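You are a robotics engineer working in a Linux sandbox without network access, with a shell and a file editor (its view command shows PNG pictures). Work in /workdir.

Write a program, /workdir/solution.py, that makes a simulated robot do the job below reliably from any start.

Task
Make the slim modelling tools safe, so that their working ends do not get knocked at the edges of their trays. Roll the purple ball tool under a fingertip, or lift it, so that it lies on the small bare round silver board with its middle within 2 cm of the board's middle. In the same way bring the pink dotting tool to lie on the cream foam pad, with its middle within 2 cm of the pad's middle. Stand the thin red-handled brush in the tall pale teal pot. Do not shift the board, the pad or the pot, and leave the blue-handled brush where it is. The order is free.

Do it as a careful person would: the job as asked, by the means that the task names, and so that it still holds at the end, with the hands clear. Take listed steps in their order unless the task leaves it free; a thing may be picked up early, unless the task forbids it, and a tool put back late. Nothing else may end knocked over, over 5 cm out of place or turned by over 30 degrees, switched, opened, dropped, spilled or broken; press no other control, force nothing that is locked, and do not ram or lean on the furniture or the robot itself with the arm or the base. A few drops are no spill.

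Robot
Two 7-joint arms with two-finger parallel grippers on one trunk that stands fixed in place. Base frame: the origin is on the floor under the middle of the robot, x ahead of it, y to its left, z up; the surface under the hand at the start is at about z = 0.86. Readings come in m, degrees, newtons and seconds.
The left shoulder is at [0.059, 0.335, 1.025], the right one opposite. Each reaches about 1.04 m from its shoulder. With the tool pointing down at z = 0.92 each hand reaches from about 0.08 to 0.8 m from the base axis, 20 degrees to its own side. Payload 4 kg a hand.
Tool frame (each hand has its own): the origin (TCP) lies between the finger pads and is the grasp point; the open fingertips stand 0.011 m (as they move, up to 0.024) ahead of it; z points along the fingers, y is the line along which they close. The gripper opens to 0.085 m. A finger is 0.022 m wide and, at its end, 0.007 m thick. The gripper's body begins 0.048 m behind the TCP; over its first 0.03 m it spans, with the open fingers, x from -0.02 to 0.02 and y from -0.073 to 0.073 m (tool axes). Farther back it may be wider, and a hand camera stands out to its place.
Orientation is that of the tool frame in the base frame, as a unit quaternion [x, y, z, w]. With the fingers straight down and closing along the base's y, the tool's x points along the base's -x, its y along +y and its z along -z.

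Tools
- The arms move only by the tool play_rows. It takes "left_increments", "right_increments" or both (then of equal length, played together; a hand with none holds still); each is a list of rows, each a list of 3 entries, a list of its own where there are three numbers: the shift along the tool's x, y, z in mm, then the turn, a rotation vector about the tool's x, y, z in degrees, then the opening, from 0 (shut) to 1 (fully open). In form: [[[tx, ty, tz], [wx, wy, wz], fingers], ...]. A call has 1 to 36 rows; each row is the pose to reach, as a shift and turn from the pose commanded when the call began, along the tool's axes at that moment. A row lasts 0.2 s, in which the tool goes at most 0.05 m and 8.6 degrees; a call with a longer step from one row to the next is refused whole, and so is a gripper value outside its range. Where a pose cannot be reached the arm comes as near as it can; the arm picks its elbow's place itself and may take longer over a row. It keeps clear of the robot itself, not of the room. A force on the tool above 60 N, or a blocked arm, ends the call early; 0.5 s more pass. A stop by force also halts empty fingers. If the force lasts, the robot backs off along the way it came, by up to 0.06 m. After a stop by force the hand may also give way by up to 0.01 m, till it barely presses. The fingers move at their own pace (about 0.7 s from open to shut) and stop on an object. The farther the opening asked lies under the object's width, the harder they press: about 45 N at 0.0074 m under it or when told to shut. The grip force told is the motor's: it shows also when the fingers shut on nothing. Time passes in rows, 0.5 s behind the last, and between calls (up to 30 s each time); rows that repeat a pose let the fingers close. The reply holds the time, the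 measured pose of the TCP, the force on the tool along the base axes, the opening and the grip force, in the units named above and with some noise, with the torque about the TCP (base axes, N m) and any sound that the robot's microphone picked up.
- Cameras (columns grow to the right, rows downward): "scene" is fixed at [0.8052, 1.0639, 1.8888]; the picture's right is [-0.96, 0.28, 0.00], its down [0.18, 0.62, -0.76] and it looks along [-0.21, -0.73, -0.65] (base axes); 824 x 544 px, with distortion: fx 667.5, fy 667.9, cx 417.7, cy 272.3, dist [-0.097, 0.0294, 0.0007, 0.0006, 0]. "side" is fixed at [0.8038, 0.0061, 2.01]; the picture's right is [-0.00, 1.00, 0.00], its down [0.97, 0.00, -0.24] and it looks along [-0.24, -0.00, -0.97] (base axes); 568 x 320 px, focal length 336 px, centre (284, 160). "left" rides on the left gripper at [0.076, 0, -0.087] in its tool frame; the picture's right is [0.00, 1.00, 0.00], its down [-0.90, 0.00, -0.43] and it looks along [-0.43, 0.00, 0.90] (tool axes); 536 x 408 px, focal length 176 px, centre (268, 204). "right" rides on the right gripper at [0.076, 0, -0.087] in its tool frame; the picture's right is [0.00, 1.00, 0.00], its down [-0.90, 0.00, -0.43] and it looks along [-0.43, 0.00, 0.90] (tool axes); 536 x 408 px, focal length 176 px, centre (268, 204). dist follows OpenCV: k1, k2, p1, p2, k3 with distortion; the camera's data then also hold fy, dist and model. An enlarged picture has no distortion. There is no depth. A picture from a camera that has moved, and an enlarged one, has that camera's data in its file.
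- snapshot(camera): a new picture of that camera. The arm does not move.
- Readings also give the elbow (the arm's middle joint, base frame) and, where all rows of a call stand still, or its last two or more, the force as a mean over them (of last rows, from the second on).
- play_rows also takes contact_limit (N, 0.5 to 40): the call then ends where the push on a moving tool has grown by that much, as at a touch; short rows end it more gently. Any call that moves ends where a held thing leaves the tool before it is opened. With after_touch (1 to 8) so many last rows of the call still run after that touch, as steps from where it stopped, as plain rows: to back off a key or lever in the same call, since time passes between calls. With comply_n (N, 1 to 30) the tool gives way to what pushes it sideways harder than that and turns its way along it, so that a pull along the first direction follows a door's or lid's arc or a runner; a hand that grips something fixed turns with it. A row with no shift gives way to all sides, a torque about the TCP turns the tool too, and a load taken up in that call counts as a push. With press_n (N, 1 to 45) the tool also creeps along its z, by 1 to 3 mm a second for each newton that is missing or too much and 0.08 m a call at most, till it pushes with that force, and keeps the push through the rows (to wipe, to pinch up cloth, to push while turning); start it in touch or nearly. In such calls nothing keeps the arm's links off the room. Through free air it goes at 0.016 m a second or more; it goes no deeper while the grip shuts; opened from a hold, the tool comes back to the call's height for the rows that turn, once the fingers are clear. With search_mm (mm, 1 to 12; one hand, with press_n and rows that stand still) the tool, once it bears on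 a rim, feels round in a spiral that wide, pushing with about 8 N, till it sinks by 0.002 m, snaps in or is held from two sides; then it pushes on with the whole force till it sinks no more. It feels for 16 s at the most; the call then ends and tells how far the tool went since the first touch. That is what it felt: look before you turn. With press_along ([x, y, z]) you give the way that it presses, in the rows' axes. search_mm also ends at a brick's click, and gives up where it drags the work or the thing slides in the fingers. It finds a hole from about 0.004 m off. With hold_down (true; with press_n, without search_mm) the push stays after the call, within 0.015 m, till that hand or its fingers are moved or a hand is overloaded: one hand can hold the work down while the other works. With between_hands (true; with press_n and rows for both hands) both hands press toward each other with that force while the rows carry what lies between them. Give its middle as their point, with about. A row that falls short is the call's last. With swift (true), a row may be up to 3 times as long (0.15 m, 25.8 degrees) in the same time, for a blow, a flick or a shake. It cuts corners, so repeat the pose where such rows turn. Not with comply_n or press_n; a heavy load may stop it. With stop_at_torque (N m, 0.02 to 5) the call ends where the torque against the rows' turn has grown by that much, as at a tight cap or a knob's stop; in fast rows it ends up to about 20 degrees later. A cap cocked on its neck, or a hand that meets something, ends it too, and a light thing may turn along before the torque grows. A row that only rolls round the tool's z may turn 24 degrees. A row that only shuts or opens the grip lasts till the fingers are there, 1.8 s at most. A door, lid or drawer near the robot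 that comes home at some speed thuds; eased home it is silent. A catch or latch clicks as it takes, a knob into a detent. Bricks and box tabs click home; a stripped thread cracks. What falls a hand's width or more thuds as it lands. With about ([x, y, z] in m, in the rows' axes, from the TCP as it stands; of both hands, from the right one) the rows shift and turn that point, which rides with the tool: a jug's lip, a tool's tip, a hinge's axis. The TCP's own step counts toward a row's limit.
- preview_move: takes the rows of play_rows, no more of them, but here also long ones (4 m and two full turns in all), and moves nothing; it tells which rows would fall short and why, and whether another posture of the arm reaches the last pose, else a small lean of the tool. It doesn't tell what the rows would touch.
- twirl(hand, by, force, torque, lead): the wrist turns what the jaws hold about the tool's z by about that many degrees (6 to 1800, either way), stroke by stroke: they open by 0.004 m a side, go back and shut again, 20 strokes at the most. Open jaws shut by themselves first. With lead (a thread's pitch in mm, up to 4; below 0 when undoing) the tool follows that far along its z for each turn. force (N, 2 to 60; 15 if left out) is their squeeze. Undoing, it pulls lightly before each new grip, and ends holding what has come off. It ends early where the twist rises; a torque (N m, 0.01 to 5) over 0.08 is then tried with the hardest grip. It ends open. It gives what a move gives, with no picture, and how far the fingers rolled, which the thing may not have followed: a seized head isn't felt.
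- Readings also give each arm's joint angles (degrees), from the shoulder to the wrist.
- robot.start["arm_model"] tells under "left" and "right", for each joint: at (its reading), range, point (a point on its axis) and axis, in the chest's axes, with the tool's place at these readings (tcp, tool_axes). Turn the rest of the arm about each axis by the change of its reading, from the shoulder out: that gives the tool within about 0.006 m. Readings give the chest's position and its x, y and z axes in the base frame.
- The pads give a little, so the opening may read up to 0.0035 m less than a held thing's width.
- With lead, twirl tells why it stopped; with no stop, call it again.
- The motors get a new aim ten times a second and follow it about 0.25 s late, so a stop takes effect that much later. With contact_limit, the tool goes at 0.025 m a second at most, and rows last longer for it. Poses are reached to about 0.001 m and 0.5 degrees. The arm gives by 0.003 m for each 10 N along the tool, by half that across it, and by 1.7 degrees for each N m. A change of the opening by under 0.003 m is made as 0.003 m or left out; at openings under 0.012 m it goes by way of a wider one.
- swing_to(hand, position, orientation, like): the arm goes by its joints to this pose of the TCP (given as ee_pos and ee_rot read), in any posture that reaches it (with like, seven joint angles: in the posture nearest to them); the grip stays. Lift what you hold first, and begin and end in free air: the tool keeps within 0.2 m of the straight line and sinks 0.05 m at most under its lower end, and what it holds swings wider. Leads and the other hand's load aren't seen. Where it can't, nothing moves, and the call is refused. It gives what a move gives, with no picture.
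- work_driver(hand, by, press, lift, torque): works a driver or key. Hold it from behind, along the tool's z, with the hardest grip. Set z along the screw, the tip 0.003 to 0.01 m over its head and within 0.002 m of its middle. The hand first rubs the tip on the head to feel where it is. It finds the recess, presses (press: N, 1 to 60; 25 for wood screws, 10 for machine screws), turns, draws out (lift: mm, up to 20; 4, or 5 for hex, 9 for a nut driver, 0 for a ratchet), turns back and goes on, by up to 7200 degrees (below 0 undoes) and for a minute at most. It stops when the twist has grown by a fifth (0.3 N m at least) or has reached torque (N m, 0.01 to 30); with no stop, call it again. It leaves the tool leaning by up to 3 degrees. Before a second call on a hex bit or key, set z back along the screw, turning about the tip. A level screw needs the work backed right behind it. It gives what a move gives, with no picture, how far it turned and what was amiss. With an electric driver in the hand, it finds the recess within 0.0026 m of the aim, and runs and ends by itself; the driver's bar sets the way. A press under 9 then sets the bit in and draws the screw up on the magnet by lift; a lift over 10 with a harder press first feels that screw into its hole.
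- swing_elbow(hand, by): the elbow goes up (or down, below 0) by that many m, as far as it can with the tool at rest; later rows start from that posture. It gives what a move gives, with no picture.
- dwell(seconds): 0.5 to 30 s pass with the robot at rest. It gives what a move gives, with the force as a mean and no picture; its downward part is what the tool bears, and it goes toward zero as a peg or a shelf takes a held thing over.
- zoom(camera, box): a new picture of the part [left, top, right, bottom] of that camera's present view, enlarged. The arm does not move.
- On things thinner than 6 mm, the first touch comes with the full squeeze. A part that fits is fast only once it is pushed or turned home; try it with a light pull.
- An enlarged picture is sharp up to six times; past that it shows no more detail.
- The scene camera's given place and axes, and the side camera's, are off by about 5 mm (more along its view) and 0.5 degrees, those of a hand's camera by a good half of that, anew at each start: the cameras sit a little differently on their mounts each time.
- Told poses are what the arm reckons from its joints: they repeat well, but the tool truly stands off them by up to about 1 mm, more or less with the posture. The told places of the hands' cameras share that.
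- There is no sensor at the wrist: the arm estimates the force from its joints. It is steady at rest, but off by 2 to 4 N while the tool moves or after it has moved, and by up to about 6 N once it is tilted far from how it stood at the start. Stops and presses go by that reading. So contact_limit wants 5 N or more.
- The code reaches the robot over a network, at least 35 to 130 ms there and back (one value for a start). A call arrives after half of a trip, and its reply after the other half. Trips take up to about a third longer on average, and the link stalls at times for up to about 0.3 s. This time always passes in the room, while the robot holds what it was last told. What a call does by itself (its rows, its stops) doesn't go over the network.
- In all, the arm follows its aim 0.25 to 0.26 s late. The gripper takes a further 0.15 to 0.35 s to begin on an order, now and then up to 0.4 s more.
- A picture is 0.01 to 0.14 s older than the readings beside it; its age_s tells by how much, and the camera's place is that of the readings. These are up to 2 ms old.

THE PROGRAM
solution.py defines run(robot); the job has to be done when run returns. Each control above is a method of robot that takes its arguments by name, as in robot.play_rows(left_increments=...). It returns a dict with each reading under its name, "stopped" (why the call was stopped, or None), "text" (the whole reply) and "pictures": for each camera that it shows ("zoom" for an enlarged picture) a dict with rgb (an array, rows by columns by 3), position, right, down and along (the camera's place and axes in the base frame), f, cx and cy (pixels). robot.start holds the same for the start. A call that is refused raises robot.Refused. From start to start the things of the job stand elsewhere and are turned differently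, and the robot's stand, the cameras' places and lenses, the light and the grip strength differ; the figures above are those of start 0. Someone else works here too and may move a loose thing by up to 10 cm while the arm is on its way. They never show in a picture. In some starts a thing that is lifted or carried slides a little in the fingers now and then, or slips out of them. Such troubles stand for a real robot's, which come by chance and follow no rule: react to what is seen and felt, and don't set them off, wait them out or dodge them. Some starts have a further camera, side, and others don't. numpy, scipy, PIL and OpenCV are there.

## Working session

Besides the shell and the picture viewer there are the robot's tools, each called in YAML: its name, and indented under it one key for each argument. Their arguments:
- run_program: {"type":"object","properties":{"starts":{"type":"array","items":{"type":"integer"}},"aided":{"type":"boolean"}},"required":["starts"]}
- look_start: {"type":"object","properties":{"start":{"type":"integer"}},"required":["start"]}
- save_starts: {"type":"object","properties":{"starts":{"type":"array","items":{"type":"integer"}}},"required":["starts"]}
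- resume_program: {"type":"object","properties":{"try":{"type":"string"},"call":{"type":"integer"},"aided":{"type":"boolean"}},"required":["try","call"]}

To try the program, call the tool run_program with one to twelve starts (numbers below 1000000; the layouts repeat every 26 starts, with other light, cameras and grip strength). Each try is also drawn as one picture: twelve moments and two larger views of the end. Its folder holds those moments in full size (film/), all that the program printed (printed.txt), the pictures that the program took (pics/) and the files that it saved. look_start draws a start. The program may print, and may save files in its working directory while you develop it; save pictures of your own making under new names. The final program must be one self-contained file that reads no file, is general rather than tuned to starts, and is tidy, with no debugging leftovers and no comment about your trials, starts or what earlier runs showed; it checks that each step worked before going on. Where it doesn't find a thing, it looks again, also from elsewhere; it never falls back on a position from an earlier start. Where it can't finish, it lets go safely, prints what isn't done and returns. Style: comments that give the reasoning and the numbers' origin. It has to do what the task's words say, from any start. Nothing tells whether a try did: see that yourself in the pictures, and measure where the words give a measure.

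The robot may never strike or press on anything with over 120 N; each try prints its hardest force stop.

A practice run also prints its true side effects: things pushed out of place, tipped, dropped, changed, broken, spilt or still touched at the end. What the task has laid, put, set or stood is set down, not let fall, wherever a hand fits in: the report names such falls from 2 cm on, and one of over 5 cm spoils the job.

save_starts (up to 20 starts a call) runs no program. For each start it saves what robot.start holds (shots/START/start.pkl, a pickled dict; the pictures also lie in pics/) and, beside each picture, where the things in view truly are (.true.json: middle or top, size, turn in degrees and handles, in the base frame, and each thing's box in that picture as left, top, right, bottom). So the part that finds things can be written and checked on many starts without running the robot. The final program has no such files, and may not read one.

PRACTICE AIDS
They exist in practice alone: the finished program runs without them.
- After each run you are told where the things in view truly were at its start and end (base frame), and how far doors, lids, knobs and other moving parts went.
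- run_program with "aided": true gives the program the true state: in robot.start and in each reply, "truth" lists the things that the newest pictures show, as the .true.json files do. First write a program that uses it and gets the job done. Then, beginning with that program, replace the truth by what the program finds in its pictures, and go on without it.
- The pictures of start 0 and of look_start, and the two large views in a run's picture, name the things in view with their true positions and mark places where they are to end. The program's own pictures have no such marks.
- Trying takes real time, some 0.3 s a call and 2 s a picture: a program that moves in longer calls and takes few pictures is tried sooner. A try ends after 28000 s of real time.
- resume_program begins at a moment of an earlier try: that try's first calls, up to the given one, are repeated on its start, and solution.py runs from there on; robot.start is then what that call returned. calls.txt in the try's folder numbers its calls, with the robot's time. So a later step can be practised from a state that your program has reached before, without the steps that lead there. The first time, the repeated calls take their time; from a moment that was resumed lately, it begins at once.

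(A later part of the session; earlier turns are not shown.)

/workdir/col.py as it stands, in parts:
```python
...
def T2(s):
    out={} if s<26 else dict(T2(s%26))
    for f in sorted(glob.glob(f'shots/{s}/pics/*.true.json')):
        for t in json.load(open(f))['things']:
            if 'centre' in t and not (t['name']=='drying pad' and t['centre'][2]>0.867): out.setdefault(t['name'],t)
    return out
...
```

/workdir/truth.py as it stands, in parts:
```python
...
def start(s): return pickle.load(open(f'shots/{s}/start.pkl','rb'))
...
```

```bash
cd /workdir && cat truth.py col.py geo.py mont.py test_start.py; ls runs; ls runs/004_start1; cat runs/004_start1/printed.txt | head -60
```

```text
import json,glob,pickle,numpy as np
def things(s):
    out={}
    for f in sorted(glob.glob(f'shots/{s}/pics/*.true.json')):
        for t in json.load(open(f))['things']:
            k=t['name']+('_top' if 'top' in t else '')
            if k=='sugar blossom': continue
            out.setdefault(k,t)
    return out
def start(s): return pickle.load(open(f'shots/{s}/start.pkl','rb'))
if __name__=='__main__':
  for s in range(40):
    T=things(s); d=start(s)
    print(s, list(d['pictures']), d['left_ee_pos'], d['right_ee_pos'], d['pictures']['scene']['position'], d['chest position'])
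    for k,t in T.items():
        if 'centre' in t: print('    ',k,t['centre'],t['size'],t['yaw'],t['tilt'],t['foot_top_z'])
from truth import *
from geo import *
import pickle
def T2(s):
    out={} if s<26 else dict(T2(s%26))
    for f in sorted(glob.glob(f'shots/{s}/pics/*.true.json')):
        for t in json.load(open(f))['things']:
            if 'centre' in t and not (t['name']=='drying pad' and t['centre'][2]>0.867): out.setdefault(t['name'],t)
    return out
if __name__=='__main__':
  S={}
  for s in range(40):
    T=T2(s); d=start(s)
    for cam in ('left','right'):
        p=d['pictures'][cam]; im=p['rgb'].astype(float)
        def patch(P,r=3):
            u,v=project(p,P)
            if not(r<u<535-r and r<v<228): return None
            return im[int(v)-r:int(v)+r+1,int(u)-r:int(u)+r+1].reshape(-1,3)
        pad=np.array(T['drying pad']['centre']); bd=np.array(T['small cake board']['centre']); ball=np.array(T['ball tool']['centre'])
        w=patch(pad+[-.11,0,0],5)
        def add(k,x,f=None):
            if x is None: return
            c=np.median(x,0) if f is None else x[np.argsort(f(x))[-5:]].mean(0)
            S.setdefault(k,[]).append(np.r_[c,np.median(w,0) if w is not None else [np.nan]*3])
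        add('wood',w); add('pad',patch(pad+[.035,0,.006],2)); add('board',patch(bd-(ball-bd)*.5,3))
        add('ball',patch(ball),lambda x:x[:,2]-x[:,1]); add('dot',patch(T['dotting tool']['centre']),lambda x:x[:,2]+x[:,0]-2*x[:,1])
        add('red',patch(T['dusting brush']['centre']),lambda x:(x[:,2]+x[:,0]-2*x[:,1])/x.sum(1))
        add('pot',patch(np.array(T['brush pot']['centre'])+[0,0,.047],4))
        add('mat',patch(pad+[.18,0,0],3))
  import colorsys
  for k,v in S.items():
    v=np.array(v); c=v[:,:3]; hsv=np.array([colorsys.rgb_to_hsv(*x) for x in c]); h=hsv[:,0]*360; 
    if k in('red',): h=(h+180)%360-180
    q=lambda a:np.nanpercentile(a,[0,5,50,95,100]).round(2)
    print(k,len(v),'H',q(h),'S',q(hsv[:,1]),'V',q(hsv[:,2]),'\n    rg',q((c[:,0]-c[:,1])/c.sum(1)),'gb',q((c[:,1]-c[:,2])/c.sum(1)),'V/wood',q(c.sum(1)/v[:,3:].sum(1)))
  print([ (round(start(s)['left_joint angles'][6]),round(start(s)['right_joint angles'][6])) for s in range(40)])
  print(max(abs(abs(start(s)[h+'_ee_rot'][1])-1) for s in range(40) for h in('left','right')), min(start(s)[h+'_ee_pos'][2] for s in range(40) for h in('left','right')))
import numpy as np, cv2, json
def project(pic,P):
    d=np.asarray(P,float)-pic['position']; z=d@pic['along']
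    x,y=d@pic['right']/z,d@pic['down']/z
    if 'dist' in pic:
        k1,k2,p1,p2,k3=pic['dist']; r=x*x+y*y; k=1+k1*r+k2*r*r
        x,y=x*k+2*p1*x*y+p2*(r+2*x*x),y*k+p1*(r+2*y*y)+2*p2*x*y
    return np.stack([pic['f']*x+pic['cx'],pic.get('fy',pic['f'])*y+pic['cy']],-1)
def plane(pic,o,eu,ev,ur,vr,res,grid=None):
    u=np.arange(ur[0],ur[1],res); v=np.arange(vr[0],vr[1],res)
    U,V=np.meshgrid(u,v); P=np.array(o)+U[...,None]*np.array(eu)+V[...,None]*np.array(ev)
    uv=project(pic,P).astype(np.float32)-0.5
    im=cv2.remap(pic['rgb'],uv[...,0],uv[...,1],cv2.INTER_LINEAR)[:,:,::-1].copy()
    if grid:
        ov=im.copy()
        for a in np.arange(np.ceil(ur[0]/grid),ur[1]/grid):
            c=int((a*grid-ur[0])/res); cv2.line(ov,(c,0),(c,im.shape[0]),(0,0,255) if a%5==0 else (255,0,0),1)
            if a%2==0: cv2.putText(im,str(int(round(a*grid*1000))),(c+2,12),0,.45,(0,0,0),2);cv2.putText(ov,str(int(round(a*grid*1000))),(c+2,12),0,.45,(0,255,255),1)
        for a in np.arange(np.ceil(vr[0]/grid),vr[1]/grid):
            c=int((a*grid-vr[0])/res); cv2.line(ov,(0,c),(im.shape[1],c),(0,0,255) if a%5==0 else (255,0,0),1)
            if a%2==0: cv2.putText(im,str(int(round(a*grid*1000))),(2,c-2),0,.45,(0,0,0),2);cv2.putText(ov,str(int(round(a*grid*1000))),(2,c-2),0,.45,(0,255,255),1)
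        im=cv2.addWeighted(im,.55,ov,.45,0)
    return im
def load(path):
    p=json.load(open(path.replace('.png','.json')))
    p={k:(np.array(v) if isinstance(v,list) else v) for k,v in p.items()}
    p['rgb']=cv2.imread(path)[:,:,::-1].copy(); return p
import sys,cv2,numpy as np
from truth import *
def mont(ims,cols,w):
    ims=[cv2.resize(i,(w,int(i.shape[0]*w/i.shape[1])),interpolation=cv2.INTER_AREA) for i in ims]
    h=max(i.shape[0] for i in ims); rows=(len(ims)+cols-1)//cols
    M=np.zeros((rows*h,cols*w,3),np.uint8)
    for k,i in enumerate(ims): M[(k//cols)*h:(k//cols)*h+i.shape[0],(k%cols)*w:(k%cols+1)*w]=i
    return M
if __name__=='__main__':
  for n,r in enumerate([range(0,9),range(9,18),range(18,27)]):
    ims=[]
    for s in r:
        im=start(s)['pictures']['scene']['rgb'][:,:,::-1].copy(); cv2.putText(im,str(s),(10,40),0,1.2,(0,0,255),3); ims.append(im)
    cv2.imwrite(f'/tmp/m{n}.png',mont(ims,3,660))
import sys,time
from col import T2
from truth import start
import core as c, numpy as np
for s in range(int(sys.argv[1]),int(sys.argv[2])):
    T=T2(s); d=start(s); out=f'{s:3d}'
    t0=time.time()
    for cam in sys.argv[3].split(','):
        p=d['pictures'][cam]; out+=f' |{cam[:2]}'
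        br=np.array(T['dusting brush']['centre'])-0.03*c.unit(T['dusting brush']['yaw'])
        pad=np.array(T['drying pad']['centre'])
        for nm,f,tr in [('ball',lambda:c.find_slim(p,c.BALL_TOOL,[.5,.2,.877],.4),T['ball tool']['centre']),
                        ('dot',lambda:c.find_slim(p,c.DOTTING_TOOL,[.5,0,.877],.4),T['dotting tool']['centre']),
                        ('br',lambda:c.find_slim(p,c.BRUSH,[.6,-.3,.865],.4),br),
                        ('bd',lambda:c.find_board(p,T['ball tool']['centre'],.2),T['small cake board']['centre']),
                        ('pad',lambda:c.find_pad(p,T['dotting tool']['centre'],.2),pad),
                        ('pot',lambda:c.find_pot(p,[.5,-.3,0],.45),T['brush pot']['centre']),
                        ('tt',lambda:c.find_turntable(p,br,.35),pad+[.255,-.465,0])]:
            r=f()
            if r is None: out+=f' {nm} -      '
            else:
                e=c.level_distance(r.middle,tr)*1000
                flag='!' if e>30 else ('F' if nm=='br' and abs(c.wrap(r.azimuth-T['dusting brush']['yaw']))>20 else ' ')
                out+=f' {nm}{e:3.0f}{flag}{r.score:.2f}'
    print(out,f'{time.time()-t0:.1f}s',flush=True)
003_start1
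004_start1
calls.txt
film
film.png
pics
printed.txt
solution.py
z0.pkl
z1.pkl
z2.pkl
time_s: 3.0
left_ee_pos: [0.5388, 0.072, 1.1057]
left_ee_rot: [0.0, 1.0, 0.0, -0.001]
left_wrist_force: [0.2, 0.3, 1.0]
left_mean force: [-0.02, 0.47, 0.87]
left_moment: [-0.09, 0.04, 0.01]
left_width: 0.0852
left_finger_force: 0.1
left_joint angles: [20.8, 34.7, -17.4, 48.7, 9.9, 97.8, 146.1]
left_elbow: [0.2851, 0.2509, 1.3721]
right_ee_pos: [0.4502, -0.2498, 1.0502]
right_ee_rot: [-0.264, 0.891, -0.354, 0.104]
right_wrist_force: [-1.8, -1.1, 1.3]
right_mean force: [-1.36, -1.33, 0.88]
right_moment: [0.28, -0.35, 0.38]
right_width: 0.0213
right_finger_force: 0.1
right_joint angles: [-2.8, 28.0, -65.7, 104.0, 60.1, 96.1, 135.6]
right_elbow: [0.2521, -0.349, 1.3989]
right joints allow a turn about the tool's z of: [320.0, -50.0]
chest position: [-0.0, 0.0002, 1.0247]
chest axes: [[1.0, 0.0, 0.0], [0.0, 1.0, 0.0], [0.0, 0.0, 1.0]]
time_s: 7.1
left_ee_pos: [0.5388, 0.072, 1.1057]
left_ee_rot: [0.0, 1.0, 0.0, -0.001]
left_wrist_force: [-0.3, 0.8, 1.2]
left_mean force: [-0.13, 0.9, 1.23]
left_moment: [-0.18, -0.03, -0.02]
left_width: 0.0852
left_finger_force: 0.2
left_joint angles: [20.8, 34.7, -17.4, 48.7, 9.9, 97.8, 146.1]
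left_elbow: [0.2851, 0.2509, 1.3721]
right_ee_pos: [0.4498, -0.2503, 1.0499]
right_ee_rot: [0.445, 0.815, -0.177, 0.327]
right_wrist_force: [-2.6, -0.3, 0.3]
right_mean force: [-2.68, -0.34, 0.08]
right_moment: [-0.11, -0.29, 0.4]
right_width: 0.0213
right_finger_force: 0.1
right_joint angles: [5.7, 21.6, -50.1, 104.5, 55.4, 88.1, 50.3]
right_elbow: [0.211, -0.323, 1.418]
right joints allow a turn about the tool's z of: [230.0, -140.0]
chest position: [-0.0, 0.0002, 1.0247]
chest axes: [[1.0, 0.0, 0.0], [0.0, 1.0, 0.0], [0.0, 0.0, 1.0]]
time_s: 8.8
left_ee_pos: [0.5389, 0.072, 1.1057]
left_ee_rot: [0.0, 1.0, 0.0, -0.001]
left_wrist_force: [-0.1, 0.9, 1.3]
left_mean force: [-0.15, 0.88, 1.25]
left_moment: [-0.19, 0.01, -0.02]
left_width: 0.0852
left_finger_force: 0.0
left_joint angles: [20.8, 34.7, -17.4, 48.7, 9.9, 97.8, 146.1]
left_elbow: [0.2851, 0.2509, 1.3721]
right_ee_pos: [0.4499, -0.2503, 1.0499]
right_ee_rot: [0.445, 0.815, -0.177, 0.327]
right_wrist_force: [-2.5, -0.4, 0.2]
right_mean force: [-2.58, -0.36, 0.24]
right_moment: [-0.11, -0.29, 0.4]
right_width: 0.0087
```

View /workdir/start0/pics/000_scene.png

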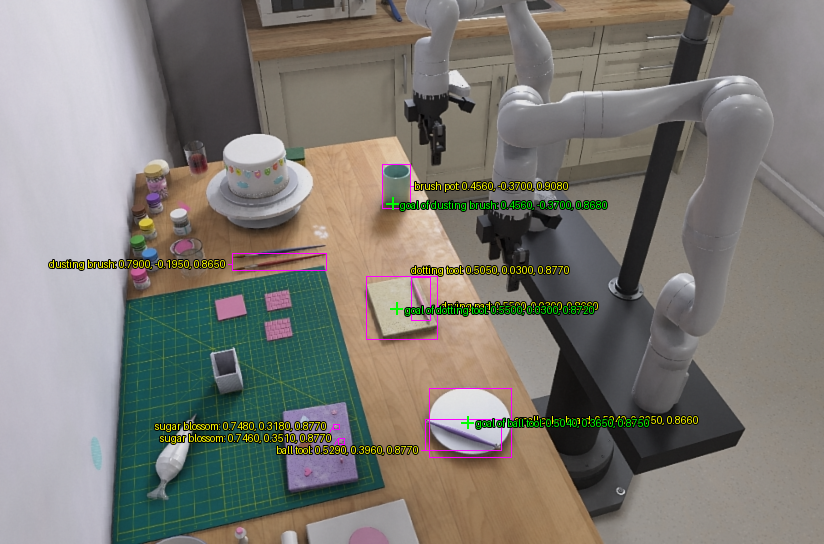

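```bash
cd /workdir && cat runs/004_start1/solution.py | head -80; python3 -c "
from truth import *
d=start(0)
import pprint
pprint.pprint(d['arm_model'])
print([k for k in d])
"; cat > /tmp/lay.py <<'E'
import sys; sys.path.insert(0,'/workdir')
from col import T2
import numpy as np
for s in range(26):
    T=T2(s); pad=np.array(T['drying pad']['centre']); tt=pad[:2]+[.255,-.465]
    f=lambda n:np.round(T[n]['centre'][:2],3)
    print(s,'pad',f('drying pad'),'tt',tt.round(3),'board',f('small cake board'),'ball',f('ball tool'),round(T['ball tool']['yaw']),'dot',f('dotting tool'),round(T['dotting tool']['yaw']),'pot',f('brush pot'),'br',f('dusting brush'),round(T['dusting brush']['yaw']))
E
python3 /tmp/lay.py
```

```text
import numpy as np, time, pickle, cv2
from scipy.spatial.transform import Rotation as Rot
def project(pic,P):
    d=np.asarray(P,float)-pic['position']; z=d@pic['along']
    x,y=d@pic['right']/z,d@pic['down']/z
    if 'dist' in pic:
        k1,k2,p1,p2,k3=pic['dist']; r=x*x+y*y; k=1+k1*r+k2*r*r
        x,y=x*k,y*k
    return pic['f']*x+pic['cx'],pic.get('fy',pic['f'])*y+pic['cy']
def run(robot):
    st={'r':robot.start}
    def rows(hand,p,R,g):
        r=st['r']; p0=np.array(r[hand+'_ee_pos']); R0=Rot.from_quat(r[hand+'_ee_rot'])
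        d=R0.inv().apply(np.array(p)-p0)*1000; w=(R0.inv()*R).as_rotvec(degrees=True)
        n=int(max(np.linalg.norm(d)/35,np.linalg.norm(w)/7))+1
        return [[list(d*k/n),list(w*k/n),g] for k in list(range(1,n+1))+[n]*4]
    def go(hand,p,R,g,**kw):
        st['r']=robot.play_rows(**{hand+'_increments':rows(hand,p,R,g)},**kw)
        print(st['r']['text'])
    n=[0]
    def zoom(cam,P,half):
        pic=robot.start['pictures'][cam]
        u,v=project(pic,P); H,W=pic['rgb'].shape[:2]
        box=[int(max(0,u-half)),int(max(0,v-half*.75)),int(min(W,u+half)),int(min(H,v+half*.75))]
        r=robot.zoom(camera=cam,box=box); z=r['pictures']['zoom']
        pickle.dump((z,st['r']['right_ee_pos'],st['r']['right_ee_rot']),open(f'z{n[0]}.pkl','wb')); n[0]+=1
    cam=robot.start['pictures']['scene']['position']
    p=np.array([0.45,-0.25,1.05]); v=p-cam; v/=np.linalg.norm(v)
    # tool y along the view, then tool x along the view
    z=np.array([0,0,-1.]); z-=v*(z@v); z/=np.linalg.norm(z)
    R1=Rot.from_matrix(np.stack([np.cross(v,z),v,z],1))
    go('right',p,R1,0.25); zoom('scene',p-R1.apply([0,0,0.08]),110)
    R2=R1*Rot.from_rotvec([0,0,90],degrees=True)
    go('right',p,R2,0.25); zoom('scene',p-R2.apply([0,0,0.08]),110)
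    go('right',p,R2,0.1); zoom('scene',p-R2.apply([0,0,0.08]),110)
{'left': {'at': [-14.99, 9.33, -38.54, 89.02, 5.67, 83.7, 156.04],
          'axis': [[0.0, 0.0, -1.0],
                   [-0.2587, 0.966, 0.0],
                   [0.1566, 0.0419, 0.9868],
                   [0.3915, 0.9146, -0.101],
                   [0.9093, -0.4014, -0.1098],
                   [0.4035, 0.915, -0.0028],
                   [-0.0012, -0.0025, -1.0]],
          'point': [[0.06, 0.33, -0.1284],
                    [0.0586, 0.3352, 0.0],
                    [0.0899, 0.3502, 0.2076],
                    [0.1203, 0.3532, 0.4158],
                    [0.3074, 0.2637, 0.3936],
                    [0.4036, 0.221, 0.382],
                    [0.4034, 0.2204, 0.2145]],
          'range': [[-175.0, 175.0],
                    [-126.0, 126.0],
                    [-175.0, 175.0],
                    [2.0, 145.0],
                    [-175.0, 175.0],
                    [-117.0, 117.0],
                    [-175.0, 175.0]],
          'slides': [False, False, False, False, False, False, False],
          'tcp': [0.4032, 0.22, 0.0725],
          'tool_axes': [[-1.0, -0.0028, 0.0012],
                        [-0.0028, 1.0, -0.0025],
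                        [-0.0012, -0.0025, -1.0]]},
 'right': {'at': [-0.42, 15.28, -33.91, 75.58, 8.62, 91.59, 147.65],
           'axis': [[0.0, 0.0, 1.0],
                    [0.0074, 1.0, 0.0],
                    [-0.2635, 0.0019, -0.9647],
                    [-0.5321, 0.8338, 0.147],
                    [-0.8449, -0.5341, -0.0284],
                    [-0.5343, 0.8453, -0.0028],
                    [-0.002, 0.0021, 1.0]],
           'point': [[0.06, -0.33, -0.1284],
                     [0.06, -0.3354, 0.0],
                     [0.1153, -0.3422, 0.2029],
                     [0.1674, -0.3373, 0.4068],
                     [0.3401, -0.2206, 0.4137],
                     [0.4295, -0.1639, 0.4167],
                     [0.4298, -0.1641, 0.2492]],
           'range': [[-175.0, 175.0],
                     [-126.0, 126.0],
                     [-175.0, 175.0],
                     [2.0, 145.0],
                     [-175.0, 175.0],
                     [-117.0, 117.0],
                     [-175.0, 175.0]],
           'slides': [False, False, False, False, False, False, False],
           'tcp': [0.4301, -0.1644, 0.1072],
           'tool_axes': [[-1.0, 0.001, -0.002],
                         [0.001, 1.0, -0.0021],
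                         [0.002, -0.0021, -1.0]]}}
['stopped', 'text', 'time_s', 'left_ee_pos', 'left_ee_rot', 'left_wrist_force', 'left_moment', 'left_width', 'left_finger_force', 'left_joint angles', 'left_elbow', 'right_ee_pos', 'right_ee_rot', 'right_wrist_force', 'right_moment', 'right_width', 'right_finger_force', 'right_joint angles', 'right_elbow', 'chest position', 'chest axes', 'pictures', 'arm_model']
0 pad [0.55 0.03] tt [ 0.805 -0.435] board [0.504 0.365] ball [0.529 0.396] -40 dot [0.505 0.03 ] -90 pot [ 0.456 -0.37 ] br [ 0.79  -0.195] 1
1 pad [ 0.45 -0.07] tt [ 0.705 -0.535] board [0.44  0.191] ball [0.476 0.209] -64 dot [ 0.403 -0.045] -90 pot [ 0.489 -0.441] br [ 0.696 -0.365] -180
2 pad [ 0.6  -0.02] tt [ 0.855 -0.485] board [0.582 0.261] ball [0.6   0.297] -27 dot [ 0.571 -0.049] -90 pot [ 0.527 -0.309] br [ 0.625 -0.349] -95
3 pad [ 0.5  -0.07] tt [ 0.755 -0.535] board [0.542 0.192] ball [0.543 0.152] 180 dot [ 0.502 -0.099] -90 pot [ 0.494 -0.439] br [ 0.74  -0.295] 1
4 pad [0.45 0.08] tt [ 0.705 -0.385] board [0.473 0.355] ball [0.512 0.347] -103 dot [0.454 0.053] -90 pot [ 0.316 -0.135] br [ 0.631 -0.245] -1
5 pad [ 0.55 -0.02] tt [ 0.805 -0.485] board [0.563 0.196] ball [0.555 0.235] 10 dot [ 0.506 -0.045] -90 pot [ 0.406 -0.282] br [ 0.763 -0.243] -177
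6 pad [0.45 0.03] tt [ 0.705 -0.435] board [0.481 0.235] ball [0.495 0.197] -162 dot [0.428 0.015] -90 pot [ 0.324 -0.309] br [ 0.69  -0.195] 1
7 pad [ 0.45 -0.07] tt [ 0.705 -0.535] board [0.474 0.17 ] ball [0.448 0.2  ] 39 dot [ 0.425 -0.035] -90 pot [ 0.408 -0.299] br [ 0.552 -0.469] -84
8 pad [ 0.55 -0.07] tt [ 0.805 -0.535] board [0.569 0.138] ball [0.553 0.174] 23 dot [ 0.523 -0.046] -90 pot [ 0.532 -0.396] br [ 0.79  -0.295] 1
9 pad [0.5  0.03] tt [ 0.755 -0.435] board [0.506 0.248] ball [0.53 0.28] -39 dot [ 0.454 -0.005] -90 pot [ 0.368 -0.248] br [ 0.74  -0.195] 1
10 pad [ 0.5  -0.12] tt [ 0.755 -0.585] board [0.45  0.142] ball [0.485 0.16 ] -64 dot [ 0.451 -0.1  ] -90 pot [ 0.524 -0.404] br [ 0.74  -0.345] 1
11 pad [ 0.5  -0.02] tt [ 0.755 -0.485] board [0.504 0.352] ball [0.506 0.392] -4 dot [0.478 0.013] -90 pot [ 0.559 -0.42 ] br [ 0.689 -0.34 ] 2
12 pad [ 0.45 -0.02] tt [ 0.705 -0.485] board [0.404 0.334] ball [0.443 0.344] -78 dot [ 0.405 -0.02 ] -90 pot [ 0.409 -0.37 ] br [ 0.69  -0.245] 1
13 pad [0.45 0.03] tt [ 0.705 -0.435] board [0.451 0.309] ball [0.426 0.34 ] 37 dot [0.394 0.007] -90 pot [ 0.396 -0.271] br [ 0.69  -0.195] 1
14 pad [ 0.55 -0.02] tt [ 0.805 -0.485] board [0.555 0.295] ball [0.586 0.32 ] -52 dot [0.565 0.   ] -90 pot [ 0.513 -0.295] br [ 0.756 -0.224] -1
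15 pad [0.5  0.08] tt [ 0.755 -0.385] board [0.448 0.364] ball [0.472 0.332] -145 dot [0.455 0.08 ] -90 pot [ 0.449 -0.34 ] br [ 0.673 -0.253] 5
16 pad [ 0.5  -0.07] tt [ 0.755 -0.535] board [0.473 0.326] ball [0.466 0.287] 168 dot [ 0.449 -0.077] -90 pot [ 0.371 -0.265] br [ 0.74  -0.295] 1
17 pad [ 0.5  -0.07] tt [ 0.755 -0.535] board [0.519 0.123] ball [0.559 0.119] -97 dot [ 0.478 -0.07 ] -90 pot [ 0.416 -0.446] br [ 0.74  -0.295] 1
18 pad [ 0.55 -0.12] tt [ 0.805 -0.585] board [0.592 0.231] ball [0.554 0.22 ] 105 dot [ 0.514 -0.143] -90 pot [ 0.613 -0.394] br [ 0.786 -0.337] 178
19 pad [0.4  0.03] tt [ 0.655 -0.435] board [0.363 0.3  ] ball [0.375 0.262] -164 dot [0.346 0.054] -90 pot [ 0.346 -0.215] br [ 0.64  -0.195] 1
20 pad [ 0.4  -0.07] tt [ 0.655 -0.535] board [0.434 0.277] ball [0.424 0.238] 164 dot [ 0.365 -0.104] -90 pot [ 0.444 -0.401] br [ 0.64  -0.295] 1
21 pad [ 0.5  -0.12] tt [ 0.755 -0.585] board [0.483 0.179] ball [0.515 0.203] -54 dot [ 0.493 -0.148] -90 pot [ 0.544 -0.341] br [ 0.74  -0.345] 1
22 pad [0.4  0.08] tt [ 0.655 -0.385] board [0.417 0.359] ball [0.415 0.319] 175 dot [0.347 0.052] -90 pot [ 0.368 -0.152] br [ 0.621 -0.243] 176
23 pad [ 0.55 -0.12] tt [ 0.805 -0.585] board [0.54  0.164] ball [0.58  0.166] -88 dot [ 0.562 -0.143] -90 pot [ 0.608 -0.467] br [ 0.79  -0.345] 1
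24 pad [ 0.55 -0.12] tt [ 0.805 -0.585] board [0.523 0.055] ball [0.525 0.015] -179 dot [ 0.505 -0.12 ] -90 pot [ 0.58  -0.574] br [ 0.79  -0.345] 1
25 pad [ 0.4  -0.12] tt [ 0.655 -0.585] board [0.36  0.109] ball [0.391 0.084] -131 dot [ 0.368 -0.133] -90 pot [ 0.471 -0.564] br [ 0.683 -0.347] 179
```

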